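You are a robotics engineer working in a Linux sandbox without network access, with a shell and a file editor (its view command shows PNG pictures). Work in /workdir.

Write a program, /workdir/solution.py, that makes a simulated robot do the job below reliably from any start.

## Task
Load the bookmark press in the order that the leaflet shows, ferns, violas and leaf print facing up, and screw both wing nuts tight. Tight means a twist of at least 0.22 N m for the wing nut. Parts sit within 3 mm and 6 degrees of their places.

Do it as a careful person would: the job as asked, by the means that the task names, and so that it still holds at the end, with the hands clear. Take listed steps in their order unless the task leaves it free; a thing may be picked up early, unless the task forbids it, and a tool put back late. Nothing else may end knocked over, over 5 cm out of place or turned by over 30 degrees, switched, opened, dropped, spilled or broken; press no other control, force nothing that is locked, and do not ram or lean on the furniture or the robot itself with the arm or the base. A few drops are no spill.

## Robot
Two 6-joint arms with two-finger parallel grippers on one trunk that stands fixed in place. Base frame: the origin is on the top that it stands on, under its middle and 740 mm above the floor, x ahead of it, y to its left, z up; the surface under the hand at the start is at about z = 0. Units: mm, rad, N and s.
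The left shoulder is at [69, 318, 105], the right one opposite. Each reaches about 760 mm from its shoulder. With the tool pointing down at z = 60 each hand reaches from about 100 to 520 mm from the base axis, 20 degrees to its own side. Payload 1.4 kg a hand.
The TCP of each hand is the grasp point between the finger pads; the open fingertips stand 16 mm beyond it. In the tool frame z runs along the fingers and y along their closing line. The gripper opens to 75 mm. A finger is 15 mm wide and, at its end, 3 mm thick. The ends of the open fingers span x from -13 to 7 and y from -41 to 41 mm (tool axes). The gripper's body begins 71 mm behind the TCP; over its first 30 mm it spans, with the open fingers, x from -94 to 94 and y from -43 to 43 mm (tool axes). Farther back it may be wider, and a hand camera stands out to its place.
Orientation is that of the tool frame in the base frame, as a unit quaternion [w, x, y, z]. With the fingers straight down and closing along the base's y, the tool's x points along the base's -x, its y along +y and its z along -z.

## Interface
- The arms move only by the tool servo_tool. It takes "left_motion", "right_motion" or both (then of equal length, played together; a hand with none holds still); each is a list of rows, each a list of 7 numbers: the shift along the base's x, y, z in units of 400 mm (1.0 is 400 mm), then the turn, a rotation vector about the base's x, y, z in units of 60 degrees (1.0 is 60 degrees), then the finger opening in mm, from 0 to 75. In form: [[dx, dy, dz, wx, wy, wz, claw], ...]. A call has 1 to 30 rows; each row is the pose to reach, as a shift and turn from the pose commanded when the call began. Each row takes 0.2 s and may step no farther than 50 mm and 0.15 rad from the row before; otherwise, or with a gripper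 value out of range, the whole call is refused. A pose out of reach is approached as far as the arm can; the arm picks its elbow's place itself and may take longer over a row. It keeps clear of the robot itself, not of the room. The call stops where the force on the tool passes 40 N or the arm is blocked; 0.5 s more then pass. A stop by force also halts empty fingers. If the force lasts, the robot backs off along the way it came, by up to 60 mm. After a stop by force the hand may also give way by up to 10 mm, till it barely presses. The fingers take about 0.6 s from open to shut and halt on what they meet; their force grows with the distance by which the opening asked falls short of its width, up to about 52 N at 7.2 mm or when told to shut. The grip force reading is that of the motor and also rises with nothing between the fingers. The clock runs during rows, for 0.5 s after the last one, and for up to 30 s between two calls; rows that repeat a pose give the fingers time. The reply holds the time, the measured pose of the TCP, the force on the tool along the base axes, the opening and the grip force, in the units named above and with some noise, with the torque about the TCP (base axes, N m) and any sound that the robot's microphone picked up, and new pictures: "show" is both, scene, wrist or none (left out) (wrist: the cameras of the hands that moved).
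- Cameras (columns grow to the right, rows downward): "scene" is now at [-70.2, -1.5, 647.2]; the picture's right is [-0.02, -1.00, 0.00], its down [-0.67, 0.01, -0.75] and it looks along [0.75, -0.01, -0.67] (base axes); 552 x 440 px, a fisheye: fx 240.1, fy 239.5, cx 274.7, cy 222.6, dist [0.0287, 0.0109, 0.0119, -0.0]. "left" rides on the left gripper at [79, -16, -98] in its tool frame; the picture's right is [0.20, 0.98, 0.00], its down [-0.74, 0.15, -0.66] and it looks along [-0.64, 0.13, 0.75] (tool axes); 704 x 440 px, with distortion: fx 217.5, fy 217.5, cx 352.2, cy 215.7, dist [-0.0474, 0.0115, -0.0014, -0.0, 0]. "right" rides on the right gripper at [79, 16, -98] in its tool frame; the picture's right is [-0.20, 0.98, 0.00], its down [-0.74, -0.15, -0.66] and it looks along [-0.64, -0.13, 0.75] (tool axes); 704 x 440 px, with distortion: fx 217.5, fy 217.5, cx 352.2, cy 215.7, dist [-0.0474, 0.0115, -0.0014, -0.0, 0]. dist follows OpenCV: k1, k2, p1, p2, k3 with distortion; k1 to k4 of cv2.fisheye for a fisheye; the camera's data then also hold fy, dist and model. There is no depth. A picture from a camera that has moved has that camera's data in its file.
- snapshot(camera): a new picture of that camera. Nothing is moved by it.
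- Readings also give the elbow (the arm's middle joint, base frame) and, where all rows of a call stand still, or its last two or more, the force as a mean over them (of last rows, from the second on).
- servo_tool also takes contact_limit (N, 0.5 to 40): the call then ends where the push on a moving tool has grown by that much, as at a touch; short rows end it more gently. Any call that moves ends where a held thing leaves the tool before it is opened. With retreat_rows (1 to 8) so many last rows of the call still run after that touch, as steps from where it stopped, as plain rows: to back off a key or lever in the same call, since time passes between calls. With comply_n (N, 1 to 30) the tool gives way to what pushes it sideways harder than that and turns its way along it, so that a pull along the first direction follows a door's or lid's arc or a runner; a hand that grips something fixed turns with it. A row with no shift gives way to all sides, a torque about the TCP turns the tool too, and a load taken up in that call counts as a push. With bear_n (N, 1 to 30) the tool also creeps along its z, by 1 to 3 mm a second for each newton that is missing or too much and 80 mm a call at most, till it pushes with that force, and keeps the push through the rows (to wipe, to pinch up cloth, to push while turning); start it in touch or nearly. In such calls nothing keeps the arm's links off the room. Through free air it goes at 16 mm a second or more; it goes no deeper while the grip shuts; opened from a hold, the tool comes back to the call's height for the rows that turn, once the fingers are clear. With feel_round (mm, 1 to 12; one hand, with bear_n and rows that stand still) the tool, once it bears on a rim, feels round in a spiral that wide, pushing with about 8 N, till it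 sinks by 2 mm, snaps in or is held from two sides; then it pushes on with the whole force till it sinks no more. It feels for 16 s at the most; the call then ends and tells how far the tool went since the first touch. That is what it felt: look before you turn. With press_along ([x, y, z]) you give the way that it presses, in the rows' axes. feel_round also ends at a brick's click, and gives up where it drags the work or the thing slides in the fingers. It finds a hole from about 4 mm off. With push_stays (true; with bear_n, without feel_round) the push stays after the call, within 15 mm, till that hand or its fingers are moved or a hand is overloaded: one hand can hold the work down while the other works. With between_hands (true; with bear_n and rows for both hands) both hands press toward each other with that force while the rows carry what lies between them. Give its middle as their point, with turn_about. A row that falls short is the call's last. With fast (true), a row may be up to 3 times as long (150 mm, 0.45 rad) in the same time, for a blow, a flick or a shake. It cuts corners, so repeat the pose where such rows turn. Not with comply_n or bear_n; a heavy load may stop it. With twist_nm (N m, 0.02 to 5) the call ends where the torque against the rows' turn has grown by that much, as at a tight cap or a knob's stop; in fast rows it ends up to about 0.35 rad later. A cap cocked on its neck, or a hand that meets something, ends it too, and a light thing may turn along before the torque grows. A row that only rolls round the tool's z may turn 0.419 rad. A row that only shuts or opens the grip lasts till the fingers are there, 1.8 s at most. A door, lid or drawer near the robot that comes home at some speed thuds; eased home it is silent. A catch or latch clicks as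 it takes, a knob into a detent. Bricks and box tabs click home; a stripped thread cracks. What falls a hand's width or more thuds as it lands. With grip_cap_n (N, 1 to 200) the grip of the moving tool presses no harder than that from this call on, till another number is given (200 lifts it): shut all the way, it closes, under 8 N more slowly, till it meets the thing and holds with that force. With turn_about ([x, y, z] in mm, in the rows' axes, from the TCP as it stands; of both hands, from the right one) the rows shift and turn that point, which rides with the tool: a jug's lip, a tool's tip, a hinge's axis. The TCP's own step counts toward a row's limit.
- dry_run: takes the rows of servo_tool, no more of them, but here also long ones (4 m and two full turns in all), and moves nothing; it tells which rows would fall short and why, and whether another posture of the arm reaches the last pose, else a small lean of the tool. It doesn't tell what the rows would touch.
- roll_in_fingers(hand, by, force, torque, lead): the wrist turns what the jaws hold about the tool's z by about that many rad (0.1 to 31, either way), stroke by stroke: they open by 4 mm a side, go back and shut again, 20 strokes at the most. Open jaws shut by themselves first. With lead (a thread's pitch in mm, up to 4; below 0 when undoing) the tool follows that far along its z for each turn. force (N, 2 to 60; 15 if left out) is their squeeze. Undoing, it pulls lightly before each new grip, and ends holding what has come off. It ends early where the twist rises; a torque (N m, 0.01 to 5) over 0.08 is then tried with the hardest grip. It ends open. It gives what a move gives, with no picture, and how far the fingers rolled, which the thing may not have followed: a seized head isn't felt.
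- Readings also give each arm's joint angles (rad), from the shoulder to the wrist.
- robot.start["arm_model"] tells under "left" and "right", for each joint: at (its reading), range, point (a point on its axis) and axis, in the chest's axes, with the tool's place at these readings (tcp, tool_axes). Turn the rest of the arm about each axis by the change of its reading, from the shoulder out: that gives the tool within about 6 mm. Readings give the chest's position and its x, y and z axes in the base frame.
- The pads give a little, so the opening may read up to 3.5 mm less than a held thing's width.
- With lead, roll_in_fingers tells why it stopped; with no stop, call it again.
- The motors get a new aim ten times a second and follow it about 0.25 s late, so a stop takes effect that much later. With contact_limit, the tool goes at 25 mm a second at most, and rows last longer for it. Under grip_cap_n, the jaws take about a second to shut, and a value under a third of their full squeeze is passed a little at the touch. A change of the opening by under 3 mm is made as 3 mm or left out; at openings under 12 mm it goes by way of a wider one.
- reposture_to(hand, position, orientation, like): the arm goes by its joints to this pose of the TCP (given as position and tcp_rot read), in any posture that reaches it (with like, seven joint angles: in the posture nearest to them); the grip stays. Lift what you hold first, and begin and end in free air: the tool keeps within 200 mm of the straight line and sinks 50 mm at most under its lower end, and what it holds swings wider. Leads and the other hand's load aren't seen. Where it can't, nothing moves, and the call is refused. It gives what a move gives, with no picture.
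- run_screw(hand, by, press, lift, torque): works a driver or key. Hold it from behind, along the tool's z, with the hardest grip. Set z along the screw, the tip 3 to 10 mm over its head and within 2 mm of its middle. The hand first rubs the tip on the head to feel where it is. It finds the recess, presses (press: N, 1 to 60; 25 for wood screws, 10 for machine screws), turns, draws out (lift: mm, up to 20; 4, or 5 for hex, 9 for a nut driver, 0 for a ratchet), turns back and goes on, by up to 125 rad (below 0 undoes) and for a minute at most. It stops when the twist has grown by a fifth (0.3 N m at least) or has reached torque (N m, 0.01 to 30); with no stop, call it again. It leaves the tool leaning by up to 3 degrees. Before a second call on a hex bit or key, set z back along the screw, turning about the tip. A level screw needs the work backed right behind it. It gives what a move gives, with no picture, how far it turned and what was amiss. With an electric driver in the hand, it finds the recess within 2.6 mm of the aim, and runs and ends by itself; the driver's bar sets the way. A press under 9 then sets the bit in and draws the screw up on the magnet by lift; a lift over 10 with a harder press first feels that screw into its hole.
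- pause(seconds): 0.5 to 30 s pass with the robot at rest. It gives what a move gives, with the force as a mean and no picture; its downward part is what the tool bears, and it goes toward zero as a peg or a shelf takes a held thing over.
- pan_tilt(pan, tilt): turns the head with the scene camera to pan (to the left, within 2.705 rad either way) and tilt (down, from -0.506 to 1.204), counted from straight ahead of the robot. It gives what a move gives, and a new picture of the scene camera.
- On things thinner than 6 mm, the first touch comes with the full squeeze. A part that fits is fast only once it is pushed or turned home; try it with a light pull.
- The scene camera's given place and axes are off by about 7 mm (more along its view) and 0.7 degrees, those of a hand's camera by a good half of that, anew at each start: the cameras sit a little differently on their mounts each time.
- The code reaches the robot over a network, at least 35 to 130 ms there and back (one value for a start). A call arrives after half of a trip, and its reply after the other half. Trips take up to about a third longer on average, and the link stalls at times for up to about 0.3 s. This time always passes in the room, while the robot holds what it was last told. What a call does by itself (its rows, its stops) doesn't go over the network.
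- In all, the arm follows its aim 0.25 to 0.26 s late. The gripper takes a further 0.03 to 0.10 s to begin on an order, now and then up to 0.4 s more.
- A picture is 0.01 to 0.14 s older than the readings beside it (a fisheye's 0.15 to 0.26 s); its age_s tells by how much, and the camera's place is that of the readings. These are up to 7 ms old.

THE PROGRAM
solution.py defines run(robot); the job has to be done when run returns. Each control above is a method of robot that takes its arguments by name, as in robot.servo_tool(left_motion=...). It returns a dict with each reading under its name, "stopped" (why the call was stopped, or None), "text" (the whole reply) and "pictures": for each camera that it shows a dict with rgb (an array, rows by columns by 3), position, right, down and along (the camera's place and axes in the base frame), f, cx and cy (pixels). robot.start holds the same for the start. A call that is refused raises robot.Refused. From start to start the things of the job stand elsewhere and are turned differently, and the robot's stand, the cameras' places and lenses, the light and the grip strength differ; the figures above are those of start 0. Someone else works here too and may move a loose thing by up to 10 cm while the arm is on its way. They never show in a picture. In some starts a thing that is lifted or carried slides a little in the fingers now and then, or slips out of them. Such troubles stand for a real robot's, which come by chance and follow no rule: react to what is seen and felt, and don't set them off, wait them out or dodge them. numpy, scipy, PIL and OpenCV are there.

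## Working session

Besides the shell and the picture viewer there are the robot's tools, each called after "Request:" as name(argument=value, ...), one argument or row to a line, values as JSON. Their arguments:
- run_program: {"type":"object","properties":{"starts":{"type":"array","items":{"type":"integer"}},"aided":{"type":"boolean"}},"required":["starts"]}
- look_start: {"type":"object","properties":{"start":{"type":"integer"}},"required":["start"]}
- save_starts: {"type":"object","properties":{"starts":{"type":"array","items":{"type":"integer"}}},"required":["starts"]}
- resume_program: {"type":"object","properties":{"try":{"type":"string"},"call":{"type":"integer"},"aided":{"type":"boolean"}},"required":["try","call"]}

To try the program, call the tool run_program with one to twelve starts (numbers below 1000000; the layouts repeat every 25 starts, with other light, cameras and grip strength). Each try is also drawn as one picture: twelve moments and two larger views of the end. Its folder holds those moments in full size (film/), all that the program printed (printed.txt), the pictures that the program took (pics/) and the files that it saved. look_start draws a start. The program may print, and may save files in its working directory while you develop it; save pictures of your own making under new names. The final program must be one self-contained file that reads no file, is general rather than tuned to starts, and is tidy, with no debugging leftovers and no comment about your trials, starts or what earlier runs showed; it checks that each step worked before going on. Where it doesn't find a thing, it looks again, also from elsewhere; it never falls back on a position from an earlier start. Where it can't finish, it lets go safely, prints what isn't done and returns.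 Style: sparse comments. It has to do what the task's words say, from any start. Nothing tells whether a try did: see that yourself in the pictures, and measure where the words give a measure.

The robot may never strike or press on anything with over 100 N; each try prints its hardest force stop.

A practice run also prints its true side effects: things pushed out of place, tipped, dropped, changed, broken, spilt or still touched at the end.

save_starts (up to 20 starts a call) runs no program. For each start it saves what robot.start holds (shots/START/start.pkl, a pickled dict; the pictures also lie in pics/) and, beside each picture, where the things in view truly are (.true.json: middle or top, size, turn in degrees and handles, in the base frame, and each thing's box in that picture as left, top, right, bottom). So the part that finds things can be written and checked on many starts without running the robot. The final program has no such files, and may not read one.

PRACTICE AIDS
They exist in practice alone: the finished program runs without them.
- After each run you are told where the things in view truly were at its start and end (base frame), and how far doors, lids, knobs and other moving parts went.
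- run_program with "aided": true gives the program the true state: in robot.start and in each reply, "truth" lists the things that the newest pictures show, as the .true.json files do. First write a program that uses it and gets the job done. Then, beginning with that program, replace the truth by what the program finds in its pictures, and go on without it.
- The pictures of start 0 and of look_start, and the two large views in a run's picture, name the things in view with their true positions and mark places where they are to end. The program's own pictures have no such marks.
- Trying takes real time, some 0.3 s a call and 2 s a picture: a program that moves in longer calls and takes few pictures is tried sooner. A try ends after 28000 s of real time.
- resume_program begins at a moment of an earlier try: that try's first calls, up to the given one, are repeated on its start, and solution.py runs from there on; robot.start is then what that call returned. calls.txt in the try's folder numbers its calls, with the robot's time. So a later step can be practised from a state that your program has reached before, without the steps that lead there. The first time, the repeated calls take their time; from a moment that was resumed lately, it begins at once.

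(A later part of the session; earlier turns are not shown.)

```bash
cd /workdir; cat src/a_geometry.py src/e_hand.py
```

```text
"""Loads the bookmark press and tightens its wing nuts. Units: mm, rad, N."""
import copy
import itertools
from collections import namedtuple
from contextlib import suppress
from functools import lru_cache, partial

import cv2
import numpy as np
from scipy.linalg import block_diag
from scipy.sparse.csgraph import dijkstra
from scipy.spatial.distance import cdist
from scipy.spatial.transform import Rotation

DEG = np.pi / 180
X, Y, Z = np.eye(3)


class Trouble(Exception):
    """A step did not work; it may be tried again."""


# ---------------------------------------------------------------- geometry

def grid(*values):
    return np.array(list(itertools.product(*values)), float).T


def rot(vector):
    vector = np.asarray(vector, float)
    return Rotation.from_rotvec(vector.reshape(-1, 3)).as_matrix().reshape(vector.shape[:-1] + (3, 3))


def pose(position=(0, 0, 0), axes=np.eye(3)):
    position = np.asarray(position, float)
    T = np.zeros(np.broadcast_shapes(position.shape[:-1], axes.shape[:-2]) + (4, 4))
    T[..., :3, :3], T[..., :3, 3], T[..., 3, 3] = axes, position, 1
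    return T


def shift(x=0., y=0., z=0.):
    return pose(np.stack(np.broadcast_arrays(x, y, z), -1))


def turn(axis, angle):
    return pose(axes=rot(np.multiply.outer(angle, axis)))


def inv(T):
    back = np.swapaxes(T[..., :3, :3], -1, -2)
    return pose(-(back @ T[..., :3, 3:])[..., 0], back)


def exp6(step):
    step = np.asarray(step, float)
    return pose(step[..., :3], rot(step[..., 3:]))


def log6(T):
    turned = Rotation.from_matrix(T[..., :3, :3].reshape(-1, 3, 3)).as_rotvec()
    return np.concatenate([T[..., :3, 3], turned.reshape(T.shape[:-2] + (3,))], -1)


def adjoint(T):
    """Carries a small step from the frame T into the frame that T is given in."""
    axes = T[:3, :3]
    return np.block([[axes, np.cross(T[:3, 3], axes.T).T], [0 * axes, axes]])


def apply(T, points):
    return np.asarray(points, float) @ np.swapaxes(T[..., :3, :3], -1, -2) + (
        T[..., None, :3, 3] if T.ndim > 2 else T[:3, 3])


def norm(vectors):
    return np.linalg.norm(vectors, axis=-1)


def unit(vectors):
    return vectors / (norm(vectors)[..., None] + 1e-12)


def wrap(angle, period=2 * np.pi):
    return (angle + period / 2) % period - period / 2


def level(x, y, z, yaw):
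    return shift(x, y, z) @ turn(Z, yaw)


def yaw_of(T):
    return np.arctan2(T[..., 1, 0], T[..., 0, 0])


def between(A, B, parts):
    turned = log6(pose(axes=B[:3, :3] @ A[:3, :3].T))[3:]
    parts = np.asarray(parts, float)[:, None]
    return pose(A[:3, 3] + parts * (B[:3, 3] - A[:3, 3]), rot(parts * turned) @ A[:3, :3])


DOWN = turn(Y, np.pi)


def downward(yaw=0., pitch=0., lean=0.):
    """Tool axes with the fingers down and the camera looking toward yaw; pitch raises the camera's side."""
    return turn(Z, yaw) @ turn(X, lean) @ turn(Y, pitch) @ DOWN


# ---------------------------------------------------------------- kinematics

SHOULDER_OUT, UPPER_ARM, FOREARM, FOREARM_BEND, WRIST_LINK = 20., 264., 252.25, .24, 74.
WRIST_TO_TCP = np.array([44., 0., 166.3])
LOWEST = np.array([-2.5, -1.536, .45, -1.536, .3, -2.059])
HIGHEST = np.array([2.5, 2.059, 3.054, 1.536, 2.84, 2.059])
STIFFNESS = np.array([80, 80, 80, 10, 10, 10]) * 1000.


def forward(q, foot):
    """Tool poses and the points shoulder, elbow, forearm's end and wrist for joint angles q."""
    out = np.stack([np.cos(q[..., 0]), np.sin(q[..., 0]), 0 * q[..., 0]], -1)
    pitches = np.cumsum(q[..., 1:4], -1)
    points = [foot + SHOULDER_OUT * out]
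    for length, pitch in zip((UPPER_ARM, FOREARM, WRIST_LINK), np.moveaxis(pitches - [0, FOREARM_BEND, 0], -1, 0)):
        points.append(points[-1] + length * (np.sin(pitch)[..., None] * out + np.cos(pitch)[..., None] * Z))
    axes = (rot(q[..., :1] * Z) @ rot(pitches[..., 2:] * Y) @ rot((q[..., 4:5] - np.pi / 2) * X)
            @ rot(q[..., 5:] * Z))
    return pose(points[-1] + axes @ WRIST_TO_TCP, axes), np.stack(points, -2)


def inverse(T, foot):
    axes = T[..., :3, :3]
    wrist = T[..., :3, 3] - axes @ WRIST_TO_TCP - foot
    heading = np.arctan2(wrist[..., 1], wrist[..., 0])
    local = rot(-heading[..., None] * Z) @ axes
    pitch = np.arctan2(local[..., 0, 2], local[..., 2, 2]) % (2 * np.pi)
    swing = np.arccos(np.clip(local[..., 1, 2], -1, 1))
    roll = np.arctan2(local[..., 1, 0], local[..., 1, 1])
    out = norm(wrist[..., :2]) - SHOULDER_OUT - WRIST_LINK * np.sin(pitch)
    up = wrist[..., 2] - WRIST_LINK * np.cos(pitch)
    bend = np.arccos(np.clip((out ** 2 + up ** 2 - UPPER_ARM ** 2 - FOREARM ** 2) / (2 * UPPER_ARM * FOREARM), -1, 1))
    lift = np.arctan2(out, up) - np.arctan2(FOREARM * np.sin(bend), UPPER_ARM + FOREARM * np.cos(bend))
    elbow = bend + FOREARM_BEND
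    return np.stack([heading, lift, elbow, pitch - lift - elbow, swing, roll], -1)


def joint_room(q):
    return np.minimum(q - LOWEST, HIGHEST - q).min(-1)


# Errors of an arm: joint zeros, place and tilt of its foot, seat of the gripper, sag at three joints, camera seat.
ERROR_SPREAD = np.r_[np.array([1, .7, .7, 2.5, 2, 3]) * DEG, 9, 4, 2.5, .5 * DEG, .7 * DEG, .7, .7, 1, [.25 * DEG] * 3,
                     [.25 * DEG] * 3, .2, .2, .2, [.25 * DEG] * 3]
SAG, PLAY = np.array([.3, .75, .55]) * DEG, .1 * DEG


def joint_errors(q, slack, errors):
    extra, sag = np.zeros(q.shape) + errors[:6], SAG + errors[17:20]
    extra[..., 0] += slack * PLAY
    extra[..., 1] += sag[0] * np.sin(q[..., 1])
    extra[..., 3] += sag[1] * np.sin(q[..., 1:4].sum(-1))
    extra[..., 4] += sag[2] * np.cos(q[..., 4])
    return extra


def foot_error(foot, errors):
    return pose(foot + errors[6:9], rot(np.r_[errors[9:11], 0])) @ pose(-foot)


def true_tool(q, slack, foot, errors):
    return foot_error(foot, errors) @ forward(q + joint_errors(q, slack, errors), foot)[0] @ exp6(errors[11:17])


def joints_for(T, foot, errors):
    q = inverse(inv(foot_error(foot, errors)) @ T @ inv(exp6(errors[11:17])), foot)
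    return q - joint_errors(q - joint_errors(q, 0, errors), 0, errors)


# ---------------------------------------------------------------- hands

def gripper_balls(gap):
    """Balls (x, y, z, radius) that cover the gripper."""
    balls = [(x, y, -87, 16) for x in (-78, -44, -8) for y in (-30, 0, 30)]
    balls += [(x, y, -72, 12) for x in (-56, -5) for y in (-50, 50)]
    balls += [(-44, 0, z, 38) for z in (-115, -150)] + [(x, 0, -116, 18) for x in (20, 55)]
    for side in (1, -1):
        balls += [(-86, side * (gap / 2 + y), -55, 6) for y in (5, 17)]
        for z, back, thick in ((TIP - 1, -6, 2), (10, -9, 3), (4, -14, 4), (-4, -20, 5.5), (-13, -27, 7.3),
                               (-25, -36, 12), (-40, -62, 19), (-62, -91, 24)):
            r = thick / 2
            balls += [(x, side * (gap / 2 + r), z, r) for x in np.linspace(6.7 - r, back + r, 3 + (z < -50))]
    return np.array(balls, float)


class Hand:
    def __init__(self, robot, name):
        start, model = robot.start, robot.start['arm_model'][name]
        self.robot, self.name = robot, name
        self.foot = np.r_[model['point'][0][:2], 0] + start['chest position']
        self.mirrored = model['axis'][0][2] < 0
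        self.errors, self.berth = np.zeros(len(ERROR_SPREAD)), 0.
        self.q, self.slack, self.calibrated = None, 0., False
        self.held = self.hold = self.grasp = None
        self.read(start)
        self.aim, self.opening, self.home = self.q.copy(), 75., self.tool()[:3, 3]
        self.mount = inv(forward(self.q, self.foot)[0]) @ View(start['pictures'][name]).camera

    def read(self, reply):
        q = np.array(reply[self.name + '_joint angles'])[[0, 1, 3, 4, 5, 6]]
        if self.mirrored:
            q = q * [-1, 1, 1, 1, -1, -1] + [0, 0, 0, 0, np.pi, 0]
        q = inverse(pose(reply[self.name + '_position'], forward(q, self.foot)[0][:3, :3]), self.foot)
        if self.q is not None:
            self.slack = np.clip(self.slack - (q[0] - self.q[0]) / PLAY, -1, 1)
        self.q, self.reply = q, reply
        self.gap = reply[self.name + '_finger_gap']
        self.force = np.array(reply.get(self.name + '_mean force', reply[self.name + '_ft_force']))
        self.torque = np.array(reply[self.name + '_wrist_torque'])

    def tool(self):
        return true_tool(self.q, self.slack, self.foot, self.errors)

    def aimed(self):
        return true_tool(self.aim, 0, self.foot, self.errors)

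    def joints(self, T):
        return joints_for(T, self.foot, self.errors)

    def reaches(self, T, room=.03):
        return joint_room(self.joints(T)) > room

    def balls(self, q, gap, loaded=False):
        """Centres and radii of balls that cover what the hand holds, the gripper and, last, the arm's links."""
        local = np.vstack([gripper_balls(gap), np.r_[self.mount[:3, 3] - 3 * Z, 21]])
        if loaded and self.held:
            load = self.held.balls()
            local = np.vstack([np.c_[apply(self.grasp, load[:, :3]), load[:, 3]], local])
        shoulder, elbow, cuff, wrist = np.moveaxis(forward(q, self.foot)[1], -2, 0)
        knuckle = elbow - rot(q[..., :1] * Z) @ rot(q[..., 1:3].sum(-1)[..., None] * Y) @ (60 * X)
        limbs = [shoulder + t * (elbow - shoulder) for t in (.25, .5, .75, 1)]
        limbs += [knuckle + t * (cuff - knuckle) for t in (0, .25, .5, .75, 1)] + [wrist]
        centres = apply(true_tool(q, 0, self.foot, self.errors), local[:, :3])
        return np.concatenate([centres, np.stack(limbs, -2)], -2), np.r_[local[:, 3], [42.] * 9, 55.]

    def run(self, path, opening=None, rest=1, may_stop=False, **options):
        """Plays joint targets as rows; returns whether they all ran."""
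        self.opening = self.opening if opening is None else float(np.clip(opening, 0, 75))
        path = list(path) + [path[-1]] * rest
        while path:
            begin, poses = forward(self.aim, self.foot)[0], forward(np.array(path[:30]), self.foot)[0]
            turns = log6(pose(axes=poses[:, :3, :3] @ begin[:3, :3].T))[:, 3:]
            count = max(1, int(np.argmax(np.r_[norm(turns) > 3, True])))
            rows = np.c_[(poses[:, :3, 3] - begin[:3, 3]) / 400, turns / (60 * DEG), [self.opening] * len(poses)]
            try:
                reply = self.robot.servo_tool(**{self.name + '_motion': rows[:count].tolist()}, **options)
            except self.robot.Refused as refusal:
                raise Trouble(f'a move was refused: {refusal}')
            self.read(reply)
            if reply['stopped'] or 'out of reach' in reply['text']:
                self.aim = self.q.copy()
                self.berth = min(self.berth + 5 * ('would meet' in reply['text']), 15)
                if may_stop:
                    return False
                raise Trouble(f"the {self.name} arm was stopped: {reply['stopped'] or 'out of reach'}")
            self.aim, path = path[count - 1], path[count:]
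        return True

    def paced(self, path, step, swing=.13):
        """Resamples a dense joint path into rows that slow down toward the end."""
        poses = forward(path, self.foot)[0]
        moves = log6(inv(poses[:-1]) @ poses[1:])
        done = np.r_[0, np.cumsum(np.maximum(norm(moves[:, :3]) / step, norm(moves[:, 3:]) / swing) + 1e-9)]
        count = int(done[-1] * 1.05) + 2
        shares = np.minimum(np.arange(count, 0, -1) / 2.5, 1)
        marks = np.cumsum(shares) / shares.sum() * done[-1]
        return np.stack([np.interp(marks, done, column) for column in path.T], 1)

    def straight(self, *targets):
        stops = [self.aimed(), *targets]
        lines = [between(a, b, np.linspace(0, 1, 12)) for a, b in zip(stops, stops[1:])]
        return self.joints(np.concatenate(lines))

    def glide(self, *targets, step=20., **options):
        path = self.straight(*targets)
        if joint_room(path).min() < min(-.005, joint_room(self.aim) - .005):
            raise Trouble('a pose is out of reach')
        return self.run(self.paced(path, step), **options)

    def creep(self, target, heights, points=((0, 25, TIP), (0, -25, TIP)), tolerance=.6, early=0):
        """Sinks through these heights over the target, steering these points of the tool onto it.

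        The joints stick, and their error stays steady only while they keep moving one way.
        """
        points, steer, wanted = np.array(points, float), np.zeros(4), apply(target, points)
        middle = wanted.mean(0)
        arms = np.cross(Z, wanted - middle)
        self.glide(shift(z=heights[0] + 5) @ target, shift(z=heights[0]) @ target, step=8., rest=0)
        for done, height in enumerate(heights):
            off = wanted + height * Z - apply(self.tool(), points)
            miss = norm(off[:, :2]).max()
            if done == len(heights) - 1 or (done >= early > 0 and miss < tolerance):
                return miss
            step = np.r_[off.mean(0), (arms * off).sum() / ((arms ** 2).sum() + 1)]
            step[[0, 1, 3]] *= miss > tolerance / 2
            steer = np.clip(steer + step * (.7 if done < 2 else .45), (-5, -5, -3.5, -.03), (5, 5, 6, .03))
            aim = pose(middle + steer[:3] + heights[done + 1] * Z) @ turn(Z, steer[3]) @ pose(-middle) @ target
            self.run([self.joints(aim)], rest=0)

    def nudge(self, move, step=4., **options):
        """A short straight move from the present aim, which keeps what steering has gained."""
        return self.glide(pose(move) @ self.aimed(), step=step, **options)

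    def raised(self, T, height):
        """The pose above T, leaning outward and drawn in as far as the arm needs."""
        out = unit((T[:3, 3] - self.foot) * [1, 1, 0])
        choices = np.array([pose(T[:3, 3] + height * Z - 1.2 * lean * out, rot(np.cross(out, Z) * lean * DEG) @ T[:3, :3])
                            for lean in (0, 2, 4, 7, 10, 14)])
        return choices[np.argmax(self.reaches(choices))]

    def pressing(self, T, force):
        """Joint targets at which the soft joints hold the tool at T while it pushes straight down with this force."""
        q = self.joints(T)
        heights = forward(q[..., None, :] + 1e-4 * np.vstack([np.zeros(6), np.eye(6)]), self.foot)[0][..., 2, 3]
        return q - force * (heights[..., 1:] - heights[..., :1]) / 1e-4 / STIFFNESS

    def grip(self, opening, **options):
        return self.run([self.aim], opening, **options)

    def look(self):
        view = View(self.robot.snapshot(camera=self.name)['pictures'][self.name], self.tool() @ self.mount)
        view.hand, view.q, view.slack, view.gap = self, self.q, self.slack, self.gap
        self.place_view(view)
        self.mask_view(view)
        self.last_view = view
        return view

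    def place_view(self, view):
        view.tool = true_tool(view.q, view.slack, self.foot, self.errors)
        view.camera = view.tool @ self.mount @ exp6(self.errors[20:])

    def mask_view(self, view):
        view.open[3:-3, 3:-3] = 1
        for hull in gripper_hulls(view.gap):
            view.hide(view.tool, hull)

    def camera_slopes(self, views):
        """How each view's camera moves with the arm's errors."""
        q, slack = np.array([view.q for view in views]), np.array([view.slack for view in views])
        cameras = [true_tool(q, slack, self.foot, errors) @ self.mount @ exp6(errors[20:])
                   for errors in self.errors + np.vstack([0 * ERROR_SPREAD, np.diag(ERROR_SPREAD) / 100])]
        return np.moveaxis(log6(inv(cameras[0]) @ np.array(cameras[1:])), 0, -1) / (ERROR_SPREAD / 100)

    def find_fingers(self, views):
        """Measures where the camera sits relative to the fingers."""
        spread, found = [4, 4, 4, .15 * DEG, .15 * DEG, .15 * DEG], []
        for view in views:
            view.open[3:-3, 3:-3] = 1
            fit = locate(view, finger_edges(view.gap), view.tool, spread)
            found.append((fit.score, inv(fit.pose) @ view.camera))
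        good = [T[:3, 3] for score, T in found if score > .8 * max(f[0] for f in found)]
        self.mount = pose(np.median(good, 0), self.mount[:3, :3])
        for view in views:
            self.place_view(view)
            self.mask_view(view)
```

```bash
cd /workdir; cat src/g_room.py src/j_carry.py
```

```text
# ---------------------------------------------------------------- keeping clear of things

LIMBS, CRUISE, BORDER = 10, 32., 140.
COMPASS = ring(0 * Z, 1, 24)[:, :3]
TRUNK = (((-90, -35, 0), (35, 35, 800)), ((-60, -60, 0), (60, 60, 60)))
PARKED = ((190, 150, 0), (240, 200, .35), (300, 140, .1), (450, 130, .3), (490, 120, .35))


class Room(Survey):
    def __init__(self, hands):
        super().__init__(hands)
        self.random = np.random.default_rng(0)
        known = np.vstack([(hand.foot + 60 * X, hand.home + 40 * X, hand.foot - 80 * X) for hand in hands])
        self.extent = (known @ COMPASS.T).max(0) + 80

    def all(self, *kinds):
        return [thing for thing in self.things if thing.present and (thing.kind in kinds or not kinds)]

    def other(self, hand):
        return self.hands[1 - self.hands.index(hand)]

    def admit(self, thing):
        """Widens the work area, outside which tall things may stand anywhere, to take in one of the job's things."""
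        self.extent = np.maximum(self.extent, (apply(thing.pose, thing.corners()) @ COMPASS.T).max(0) + BORDER)
        return thing

    def inside(self, points):
        return (self.extent - points @ COMPASS.T).min(-1)

    def clearance(self, hand, q, gap, skip=(), loaded=False, floor=0.):
        """Least distance of arm, gripper and load from the table, the things on it and the robot's fixed parts."""
        if not np.size(q):
            return np.zeros(np.shape(q)[:-1])
        centres, radii = hand.balls(np.reshape(q, (-1, 6)), gap, loaded)
        room = np.minimum(centres[..., 2] - floor, self.inside(centres) + 15)
        for box in TRUNK:
            room = np.minimum(room, box_distance(centres, *box) - hand.berth)
        room = np.minimum(room, box_distance(centres - self.other(hand).foot, (0, 0, -105), (0, 0, 270)) - 85 - hand.berth)
        own = box_distance(centres - hand.foot, (0, 0, -105), (0, 0, 10)) - 70
        own = np.minimum(own, norm(centres[:, :, None] - centres[:, None, -LIMBS:3 - LIMBS]).min(-1) - 40)
        room[:, :-LIMBS] = np.minimum(room, own - hand.berth)[:, :-LIMBS]
        room -= radii
        for thing in self.all():
            if thing not in skip:
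                near = centres[..., 2] - radii < apply(thing.pose, thing.corners())[:, 2].max() + 25
                sizes = np.broadcast_to(radii, near.shape)[near]
                room[near] = np.minimum(room[near], thing.distance(centres[near]) - sizes)
        return room.min(1).reshape(np.shape(q)[:-1])

    def apart(self, hand, q, other_q):
        """Least distance of the arm from those parts of the other one that stand out from its foot."""
        other = self.other(hand)
        centres, radii = hand.balls(np.reshape(q, (-1, 6)), 75, True)
        others, sizes = other.balls(other_q, 75, True)
        outer = norm((others - other.foot)[:, :2]) > 45
        gaps = cdist(centres.reshape(-1, 3), others[outer]) - sizes[outer]
        return (gaps.min(1).reshape(centres.shape[:2]) - radii).min(1).reshape(np.shape(q)[:-1])

    def free(self, hand, q):
        gap = hand.gap if hand.held else max(hand.gap, hand.opening)
        room = np.minimum(self.clearance(hand, q, gap, loaded=True, floor=CRUISE),
                          self.apart(hand, q, self.other(hand).q) - 22 - hand.berth)
        return room if hand.calibrated else room - 15

    def route(self, hand, goal, margin=16.):
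        """Joint-space stops of a short way to the goal that keeps clear of everything."""
        begin = hand.aim
        tight = np.minimum(self.free(hand, np.array([begin, goal])) - 2, margin)
        ends = forward(np.array([begin, goal]), hand.foot)[0]

        def lengths(nodes):
            points = apply(forward(nodes, hand.foot)[0], [(0, 0, 0), (100, 0, -100)])
            return cdist(*[points.reshape(len(nodes), -1)] * 2) + 60 * cdist(nodes, nodes) + 60

        def passable(a, b):
            path = np.linspace(a, b, int(lengths(np.array([a, b]))[0, 1] / 22) + 3)
            away = norm(forward(path, hand.foot)[0][:, None, :3, 3] - ends[:, :3, 3])
            return (self.free(hand, path) > np.minimum(margin, (tight + away / 4).min(1))).all()

        nodes, checked = np.array([begin, goal]), {}
        for spread in (0, 25, 50, 90):
            if spread:
                stops = self.waypoints(hand, begin, goal, spread)
                nodes = np.vstack([nodes, stops[self.free(hand, stops) > margin + 3][:30]])
            costs = lengths(nodes)
            for _ in range(150):
                for (i, j), good in checked.items():
                    costs[i, j] *= good
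                previous, stops = dijkstra(costs, indices=0, return_predecessors=True)[1], [1]
                while previous[stops[0]] >= 0:
                    stops.insert(0, previous[stops[0]])
                if stops[0]:
                    break
                for leg in zip(stops, stops[1:]):
                    if leg not in checked:
                        checked[leg] = passable(*nodes[list(leg)])
                    if not checked[leg]:
                        break
                else:
                    return nodes[stops[1:]]
        raise Trouble(f'the {hand.name} arm has no clear way')

    def waypoints(self, hand, begin, goal, spread, count=200):
        shares = self.random.uniform(-.25, 1.25, (count, 1)).clip(0, 1)
        q = begin + shares * (goal - begin)
        places = forward(q, hand.foot)[0][:, :3, 3] + self.random.normal(size=(count, 3)) * [spread, spread, 0]
        places[:, 2] += self.random.uniform(0, 60 + spread, count)
        q[:, 3] -= (q[:, 1:4].sum(1) - np.pi + .2) * self.random.random(count) ** 2
        q[:, 3:] += self.random.normal(size=(count, 3)) * [.002, .002, .005] * spread
        q = inverse(pose(places, forward(q, hand.foot)[0][:, :3, :3]), hand.foot)
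        return q[joint_room(q) > .03]

    def drive(self, hand, goal, margin=16.):
        for stop in self.route(hand, goal, margin):
            hand.run(hand.paced(np.linspace(hand.aim, stop, 30), 22 if hand.held else 32))

    def parking(self, hand):
        heading, (out, up, tilt) = np.arange(-90, 91, 15)[:, None] * DEG, np.transpose(PARKED)
        spots = hand.joints(level(*hand.foot[:2], 0, heading) @ shift(out, 0, up) @ downward(0, -tilt)).reshape(-1, 6)
        spots = spots[joint_room(spots) > .03]
        return spots[self.free(hand, spots) > 14]

    def unhindered(self, hand, q):
        """At which of these postures the other arm is out of the way or can be parked so."""
        other = self.other(hand)
        good = self.apart(hand, q, other.q) > 45
        if not good.all():
            spots = self.parking(other)
            away = norm(forward(spots, other.foot)[0][:, :3, 3] - forward(q[~good], hand.foot)[0][:, :3, 3].mean(0))
            for spot in spots[np.argsort(-away)[:3]]:
                good |= self.apart(hand, q, spot) > 45
        return good

    def make_way(self, hand, stops):
        """Parks the other arm clear of the hand's way through these joint-space stops."""
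        other, stops = self.other(hand), [hand.aim, *stops]
        path = np.concatenate([np.linspace(a, b, 8) for a, b in zip(stops, stops[1:])])
        if self.apart(hand, path, other.q).min() < 58 + hand.berth:
            spots = self.parking(other)
            merits = [min(self.apart(hand, path, spot).min(), 120) - 15 * norm(spot - other.q) for spot in spots]
            if merits:
                self.drive(other, spots[np.argmax(merits)])

    def travel(self, hand, target, then=()):
        stops = hand.joints(np.array([target, *then]))
        if joint_room(stops[0]) < 0:
            raise Trouble('a pose is out of reach')
        self.make_way(hand, stops)
        if self.apart(hand, stops, self.other(hand).q).min() < 20:
            raise Trouble("the arms are in each other's way")
        self.drive(hand, stops[0])




# ---------------------------------------------------------------- carrying

# Tool poses in a thing's frame, how awkward each is, the fingers' opening, their force and the width that they hold.
Grip = namedtuple('Grip', 'tools costs opening force width')

# Poses to put a thing in, their costs, the heights above them that it passes, the angle by which
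# a tool pose is unfit for them, and the hands that may do it.
Goals = namedtuple('Goals', 'poses costs heights unfit hands')
Plan = namedtuple('Plan', 'cost hand thing grip tool goal')


def wing_grip(tilt=0., end=0., depth=6.5):
    return shift(z=WING_WIDEST) @ turn(X, tilt) @ turn(Z, end + np.pi / 2) @ DOWN @ shift(z=depth - TIP)


def nut_grips():
    """By the tips of the wings, and by the faces of the hub with the fingers short of the wings."""
    end, tilt, roll, less = grid((0, np.pi), np.arange(-175, 181, 5) * DEG, (0, -.15, .15), (0, 1.2, 3))
    depth = np.where(abs(tilt) < .4, 6.5, 4.5) + 19 * abs(np.sin(roll) * np.sin(tilt)) - less
    wings = turn(Z, roll) @ wing_grip(tilt, end, depth), 15 * abs(roll) + less * (1 + less * abs(np.sin(tilt)))
    side, end, pitch = grid((0, np.pi), (0, np.pi), np.arange(-25, 26, 5) * DEG)
    hub = (level(0, 0, HUB_HEIGHT / 2, side + pitch) @ turn(X, np.pi / 2) @ turn(Z, end)
           @ shift(z=-TIP - 2.8 - 3 * abs(pitch)))
    return [Grip(*wings, 54, 18, WING_SPAN)] + [Grip(hub, abs(pitch) / (12 * DEG) + cost, opening, 18, HUB_HEIGHT - .5)
                                                for opening, cost in ((26, 0), (16, 3))]


@lru_cache(None)
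def grips(kind):
    if kind == 'nut':
        return nut_grips()
    if kind == 'washer':
        yaw, pitch, depth = grid(np.arange(24) * 15 * DEG, np.arange(-32, 33, 8) * DEG, (5, 3, 1.6, .8))
        tools = turn(Z, yaw) @ shift(z=-depth) @ downward(0, pitch) @ shift(z=-TIP)
        return [Grip(tools, abs(pitch) / (8 * DEG) + 5 - depth, 36, 12, 22.8)]
    if kind == 'base':
        end, offset, pitch = grid((0, np.pi), (0, 12), np.arange(-16, 17, 4) * DEG)
        tips, costs = turn(Z, end) @ shift(-offset, 0, 7) @ downward(0, pitch), abs(pitch) / (6 * DEG) + offset / 12
    else:
        end, offset, pitch, lean, less = grid((0, np.pi), (-20, 0, 14, 28, 48, 72), np.arange(-24, 25, 6) * DEG,
                                              np.arange(-12, 13, 3) * DEG, (0, 2, 3.7))
        thin = THICKNESS[kind] < 5
        depth = np.where(lean, 5.3, 6.5 if thin else 8) + 25 * abs(np.sin(lean)) - less
        tips = turn(Z, end) @ shift(-offset, 0, -depth) @ downward(0, pitch, lean)
        costs = abs(pitch) / (12 * DEG) + abs(lean) / (3 * DEG) + abs(offset - 20) / (30 if thin else 15) + 1.5 * less
    return [Grip(tips @ shift(z=-TIP), costs, 63, {'top': 25, 'base': 35}.get(kind, 10), 49.6)]


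def tilt_of(tools):
    return np.arccos(np.clip(-tools[..., 2, 2], -1, 1))


def tilt_beyond(limit):
    return lambda tools: tilt_of(tools) - limit * DEG


def rise(tools, opened):
    """How far the tool must rise for its lower finger to keep its height while the fingers open by so much."""
    return abs(tools[..., 2, 1]) * opened / 2


def parting(grip):
    """How far the fingers open to let go."""
    return max(grip.opening, 28)


def strain(hand, tools, heights, least=.03):
    """How hard it is for the arm to hold these poses at these heights above them; infinite if it cannot."""
    q = np.array([hand.joints(shift(z=height) @ tools) for height in heights])
    room, folded = joint_room(q).min(0), np.maximum(q[0, ..., 2] - 2.2, 0)
    costs = 12 * np.maximum(.2 - room, 0) + 8 * folded + norm(tools[..., :2, 3] - hand.foot[:2]) / 200 + tilt_of(tools)
    return np.where(room > least, costs, np.inf)


def settled(thing, T):
    """The thing as it comes to rest when it is let go in this pose on the table."""
    if thing.kind != 'nut':
        return thing.at(T, standing(3, 3 if thing.print else .1))
    return Finder.settled_nut(level(*T[:2, 3], 0, yaw_of(T)) if T[2, 2] > .8 else T)


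class Carrier(Finder):
    def roomy(self, hand, tools, heights, opening, skip):
        q = hand.joints(np.array([shift(z=height) @ tools for height in heights]))
        good = self.clearance(hand, q, opening, skip, floor=-2.2).min(0) > 2.5
        if good.any():
            good[good] = self.unhindered(hand, q[-1, good])
        return good

    def placings(self, hand, thing, grip, goals, slack=0.):
        """Plans that put a thing held by one of these grips at one of the goals, the cheapest first."""
        ends = goals.poses[:, None] @ grip.tools
        goal, tool = np.nonzero(goals.unfit(ends) < slack)
        if not len(goal):
            return
        ends = ends[goal, tool]
        totals = grip.costs[tool] + goals.costs[goal] + strain(hand, ends, goals.heights, .005 if slack else .03)
        order, used = np.argsort(totals)[:min(600, np.isfinite(totals).sum())], set()
        skip = [thing] + self.all('base') * bool(thing.kind == 'base' or goals.poses[0, 2, 3] > 40)
        for begin in range(0, len(order), 60):
            batch = order[begin:begin + 60]
            opened = shift(z=10 * slack + rise(ends[batch], parting(grip) - grip.width)) @ ends[batch]
            for k in batch[self.roomy(hand, opened, goals.heights, parting(grip), skip)]:
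                if goal[k] not in used:
                    used.add(goal[k])
                    yield Plan(totals[k], hand, thing, grip, grip.tools[tool[k]], goals.poses[goal[k]])

    def plans(self, thing, goals, count=1):
        """The cheapest ways to take the thing and put it at one of the goals."""
        found = []
        for hand, grip in itertools.product(goals.hands, grips(thing.kind)):
            tools = thing.pose @ grip.tools
            costs = np.where(tilt_of(tools) < 52 * DEG, grip.costs + .5 * (not hand.calibrated), np.inf)
            costs[np.isfinite(costs)] += strain(hand, tools[np.isfinite(costs)], (0, 14))
            usable = np.argsort(costs)[:min(900, np.isfinite(costs).sum())]
            usable = usable[self.roomy(hand, tools[usable], (0, 14), grip.opening, [thing])]
            usable = usable[::len(usable) * len(goals.poses) // 60000 + 1]
            grip = grip._replace(tools=grip.tools[usable], costs=costs[usable])
            found += itertools.islice(self.placings(hand, thing, grip, goals), count)
        return sorted(found, key=lambda plan: plan.cost)

    def elbow_room(self, thing, poses):
        """Distance of the thing in these poses from all other things, the robot's feet and the area's border."""
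        balls = thing.balls()
        points = apply(poses, balls[:, :3])
        room = [other.distance(points * [1, 1, .2]) for other in self.all() if other is not thing]
        room += [norm(points[..., :2] - foot[:2]) - 75 for foot in (0 * Z, *(hand.foot for hand in self.hands))]
        return (np.min(room + [self.inside(points) - BORDER + 30], 0) - balls[:, 3]).min(-1)

    def remoteness(self, places):
        """Grows as these places leave the zone in which a hand works with ease."""
        reach = np.min([abs(norm((places - hand.foot)[:, :2]) - 330) + 40 * (not hand.calibrated)
                        for hand in self.hands], 0)
        return (np.maximum(reach - 60, 0) + np.maximum(240 - places[:, 0], 0)) / 30

    def table_goals(self, thing, upright=False):
        """Random free places on the table; a nut rights itself if it is let go leaning a little."""
        x, y, yaw, lean = self.random.uniform((100, -600, -np.pi, -1), (560, 600, np.pi, 1), (12000, 4)).T
        poses, costs, lean = level(x, y, 0, yaw), 0 * x, np.cbrt(lean) * 33 * DEG
        if upright:
            poses, costs = shift(z=HUB_RADIUS * abs(np.sin(lean)) + .3) @ poses @ turn(X, lean), abs(lean) / (15 * DEG)
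        elif thing.kind == 'nut':
            poses = shift(z=HUB_RADIUS + .3) @ poses @ turn(X, np.sign(lean) * np.pi / 2) @ shift(z=-HUB_HEIGHT / 2)
        else:
            poses = shift(z=.3 - thing.corners()[:, 2].min()) @ poses
        room = self.elbow_room(thing, poses)
        hardship = np.maximum(40 - room, 0) / 10 + self.remoteness(poses[:, :3, 3])
        good = np.argsort(hardship + 4 * self.random.random(len(x)))
        good = good[room[good] > 14][:900]
        return Goals(poses[good], (costs + hardship)[good], (0, 14), tilt_beyond(64), self.hands)

    def detour(self, thing, goals, stages=2):
        """A plan that sets the thing down where it can be taken on to the goals, after so many stages at most."""
        thing.present, was = False, thing.present
        try:
            for upright in (True, False) if thing.kind == 'nut' and stages > 1 else (thing.kind == 'nut',):
                for plan in self.plans(thing, self.table_goals(thing, upright), 10):
                    moved = settled(thing, plan.goal)
                    if self.plans(moved, goals) if upright or thing.kind != 'nut' else self.detour(moved, goals, 1):
                        return plan
        finally:
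            thing.present = was

    def disturb(self, thing, T, doubt):
        """Takes it that the thing now lies about there; a nut may have rolled over and has to be found anew."""
        spread = np.maximum(np.sqrt(np.diag(covariance(thing.spread))), standing(doubt, doubt))
        self.renew(thing, T, spread).present = thing.kind != 'nut'

    def pick_up(self, plan):
        """Takes the thing, unless a last look shows that it lies too far from where it was planned."""
        hand, thing, grip = plan.hand, plan.thing, plan.grip
        self.calibrate(hand)
        hand.opening, planned = max(grip.opening + 6, 42), thing.pose @ plan.tool
        self.travel(hand, hand.raised(planned, 45), [planned])
        view = self.look(hand)
        thing = self.confirm(view, thing)
        target = thing.pose @ plan.tool
        if view is not hand.last_view:
            self.travel(hand, hand.raised(planned, 45), [planned])
        if norm(log6(inv(planned) @ target) * [1, 1, 1, 30, 30, 30]) > 6:
            return False
        hand.opening = grip.opening
        hand.creep(target, (14, 9, 5, 2, 0))
        hand.grip(0, grip_cap_n=grip.force)
        if abs(hand.gap - grip.width) > 3.5:
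            self.disturb(thing, thing.pose, 3)
            raise Trouble(f'the fingers missed the {thing.kind}')
        hand.held, hand.hold, hand.grasp, thing.present = thing, grip, inv(hand.tool()) @ thing.pose, False
        hand.glide(shift(z=14) @ target, hand.raised(target, 45), step=12.)
        self.inspect(hand)
        return True

    def inspect(self, hand):
        view = self.look(hand)
        if abs(hand.gap - hand.hold.width) > 4:
            raise Trouble(f'the {hand.held.kind} has slipped')
        return view

    def goals_for(self, hand, goals, slack):
        """The goals that suit the thing as it now lies in the fingers, the best first."""
        grip = hand.hold._replace(tools=inv(hand.grasp)[None], costs=np.zeros(1))
        return (plan.goal for plan in self.placings(hand, hand.held, grip, goals, slack))

    def goal_for(self, hand, goals):
        for goal in self.goals_for(hand, goals, 8 * DEG):
            return goal
        raise Trouble(f'the {hand.held.kind} lies awkwardly in the fingers')

    def let_go(self, hand):
        tool, width, growth = hand.aimed(), hand.gap, parting(hand.hold) + 2 - hand.gap
        for opened in np.linspace(0, growth, int(rise(tool, growth) / 2.5) + 2)[1:]:
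            hand.run([hand.joints(shift(z=rise(tool, opened - 3)) @ tool)], width + opened)
        hand.held, back = None, hand.aimed() @ shift(z=-18)
        back = back if hand.reaches(back, 0) else hand.raised(hand.aimed(), 18)
        hand.glide(back, step=8., rest=0)
        hand.glide(hand.raised(back, 32), opening=max(hand.opening, 42))

    def set_down(self, hand, goal):
        thing = hand.held
        self.travel(hand, hand.raised(goal @ inv(hand.grasp), 45), [goal @ inv(hand.grasp)])
        self.inspect(hand)
        hand.creep(goal @ inv(hand.grasp), (12, 6, 2.5, 0))
        thing = self.add(settled(thing, goal))
        self.let_go(hand)
        view = self.look(hand)
        return self.search(thing, [thing.middle()], [view]) if thing.kind == 'nut' else self.confirm(view, thing)

    def lay_aside(self, hand, near=None):
        """Sets the held thing down on the table, if it can be at the given pose or near it."""
        uprights = (True, False) if near is None else (near[2, 2] > .8,)
        for upright in uprights if hand.held.kind == 'nut' else (False,):
            goals = self.table_goals(hand.held, upright)
            if near is not None:
                poses = np.concatenate([near[None], goals.poses])
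                goals = goals._replace(poses=poses, costs=np.r_[-2, goals.costs] + norm(poses - near)[:, :3].sum(1) / 50)
            for goal in self.goals_for(hand, goals, 2 * DEG):
                return self.set_down(hand, goal)
        raise Trouble(f'there is no place for the {hand.held.kind}')

    def drags(self, thing):
        """Hand, first tool pose and stroke of ways to push the thing to a handier place, the best first."""
        level_frame = level(*thing.middle()[:2], 0, yaw_of(thing.pose))
        heading, yaw, lean, back, length = grid(np.arange(0, 360, 90 if thing.print else 45) * DEG,
                                                np.arange(12) * 30 * DEG, np.arange(0, 43, 6) * DEG, (6, 10, 15), (45, 75))
        ways = (level_frame @ turn(Z, heading))[:, :3, 0]
        corners = apply(thing.pose, thing.corners())
        behind = (ways @ (thing.middle() - corners).T).max(1) + back
        tips = (thing.middle() - behind[:, None] * ways) * [1, 1, 0] + max(thing.middle()[2] - 5, 2) * Z
        strokes, moves = (length + back)[:, None] * ways, np.vstack([0 * Z, length[:, None] * ways])
        points = apply(thing.pose, thing.balls()[:, :3]) + np.multiply.outer((.25, .5, .75, 1), moves[1:, None])
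        blocked = np.min([other.distance(points).min((0, 2)) for other in self.all() if other is not thing], 0) < -1
        hardship = 4 * self.remoteness(thing.middle() + moves)
        if not thing.print:
            hardship += np.maximum(30 - self.elbow_room(thing, pose(moves) @ thing.pose), 0) / 2
        hardship = np.where(blocked | (hardship[1:] > hardship[0] - 1), np.inf, hardship[1:])
        found = []
        for hand in self.hands:
            out = unit((thing.middle() - hand.foot) * [1, 1, 0])
            tools = pose(tips, rot(np.outer(lean, np.cross(out, Z)))) @ downward(yaw) @ shift(z=-TIP)
            costs = strain(hand, tools, (0, 14)) + strain(hand, pose(strokes) @ tools, (0,)) + 2 * lean + back / 5 + hardship
            best = np.argsort(costs)[:min(500, np.isfinite(costs).sum())]
            best = best[self.roomy(hand, tools[best], (0, 8), 2, ())]
            for share in (.33, .67, 1):
                best = best[self.roomy(hand, pose(share * strokes[best]) @ tools[best], (0,), 2, [thing])]
            found += [(costs[k], hand, inv(thing.pose) @ tools[k], strokes[k], length[k]) for k in best[:1]]
        return sorted(found, key=lambda drag: drag[0])

    def drag(self, thing):
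        for _, hand, tool, stroke, length in self.drags(thing):
            self.calibrate(hand)
            hand.opening, planned = 40., thing.pose @ tool
            self.travel(hand, hand.raised(planned, 45), [planned])
            view = self.look(hand)
            thing = self.confirm(view, thing)
            if view is hand.last_view and norm((thing.pose @ tool - planned)[:3, 3]) < 6:
                hand.grip(0, grip_cap_n=10)
                hand.creep(thing.pose @ tool, (14, 9, 5, 2, 0), [(0, 0, TIP)])
                self.disturb(thing, pose(length * unit(stroke)) @ thing.pose, 8)
                hand.nudge(stroke, 6.)
                hand.glide(pose(8 * Z - 4 * unit(stroke)) @ hand.aimed(), hand.raised(hand.aimed(), 45))
                hand.grip(60)
            return True
        return False

    def fetch(self, kind, goals):
        """Takes a thing in a hand that can put it at one of the goals, by way of the table if need be."""
        for _ in range(9):
            self.gather(kind)
            things = self.all(kind)
            direct = sorted((plan for thing in things for plan in self.plans(thing, goals())), key=lambda p: p.cost)
            if direct:
                if self.pick_up(direct[0]):
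                    return direct[0].hand
                continue
            detours = sorted(filter(None, (self.detour(thing, goals()) for thing in things)), key=lambda p: p.cost)
            if detours:
                if self.pick_up(detours[0]):
                    self.lay_aside(detours[0].hand, detours[0].goal)
            elif not any(self.drag(thing) for thing in things):
                break
        raise Trouble(f'the {kind} cannot be taken')
```

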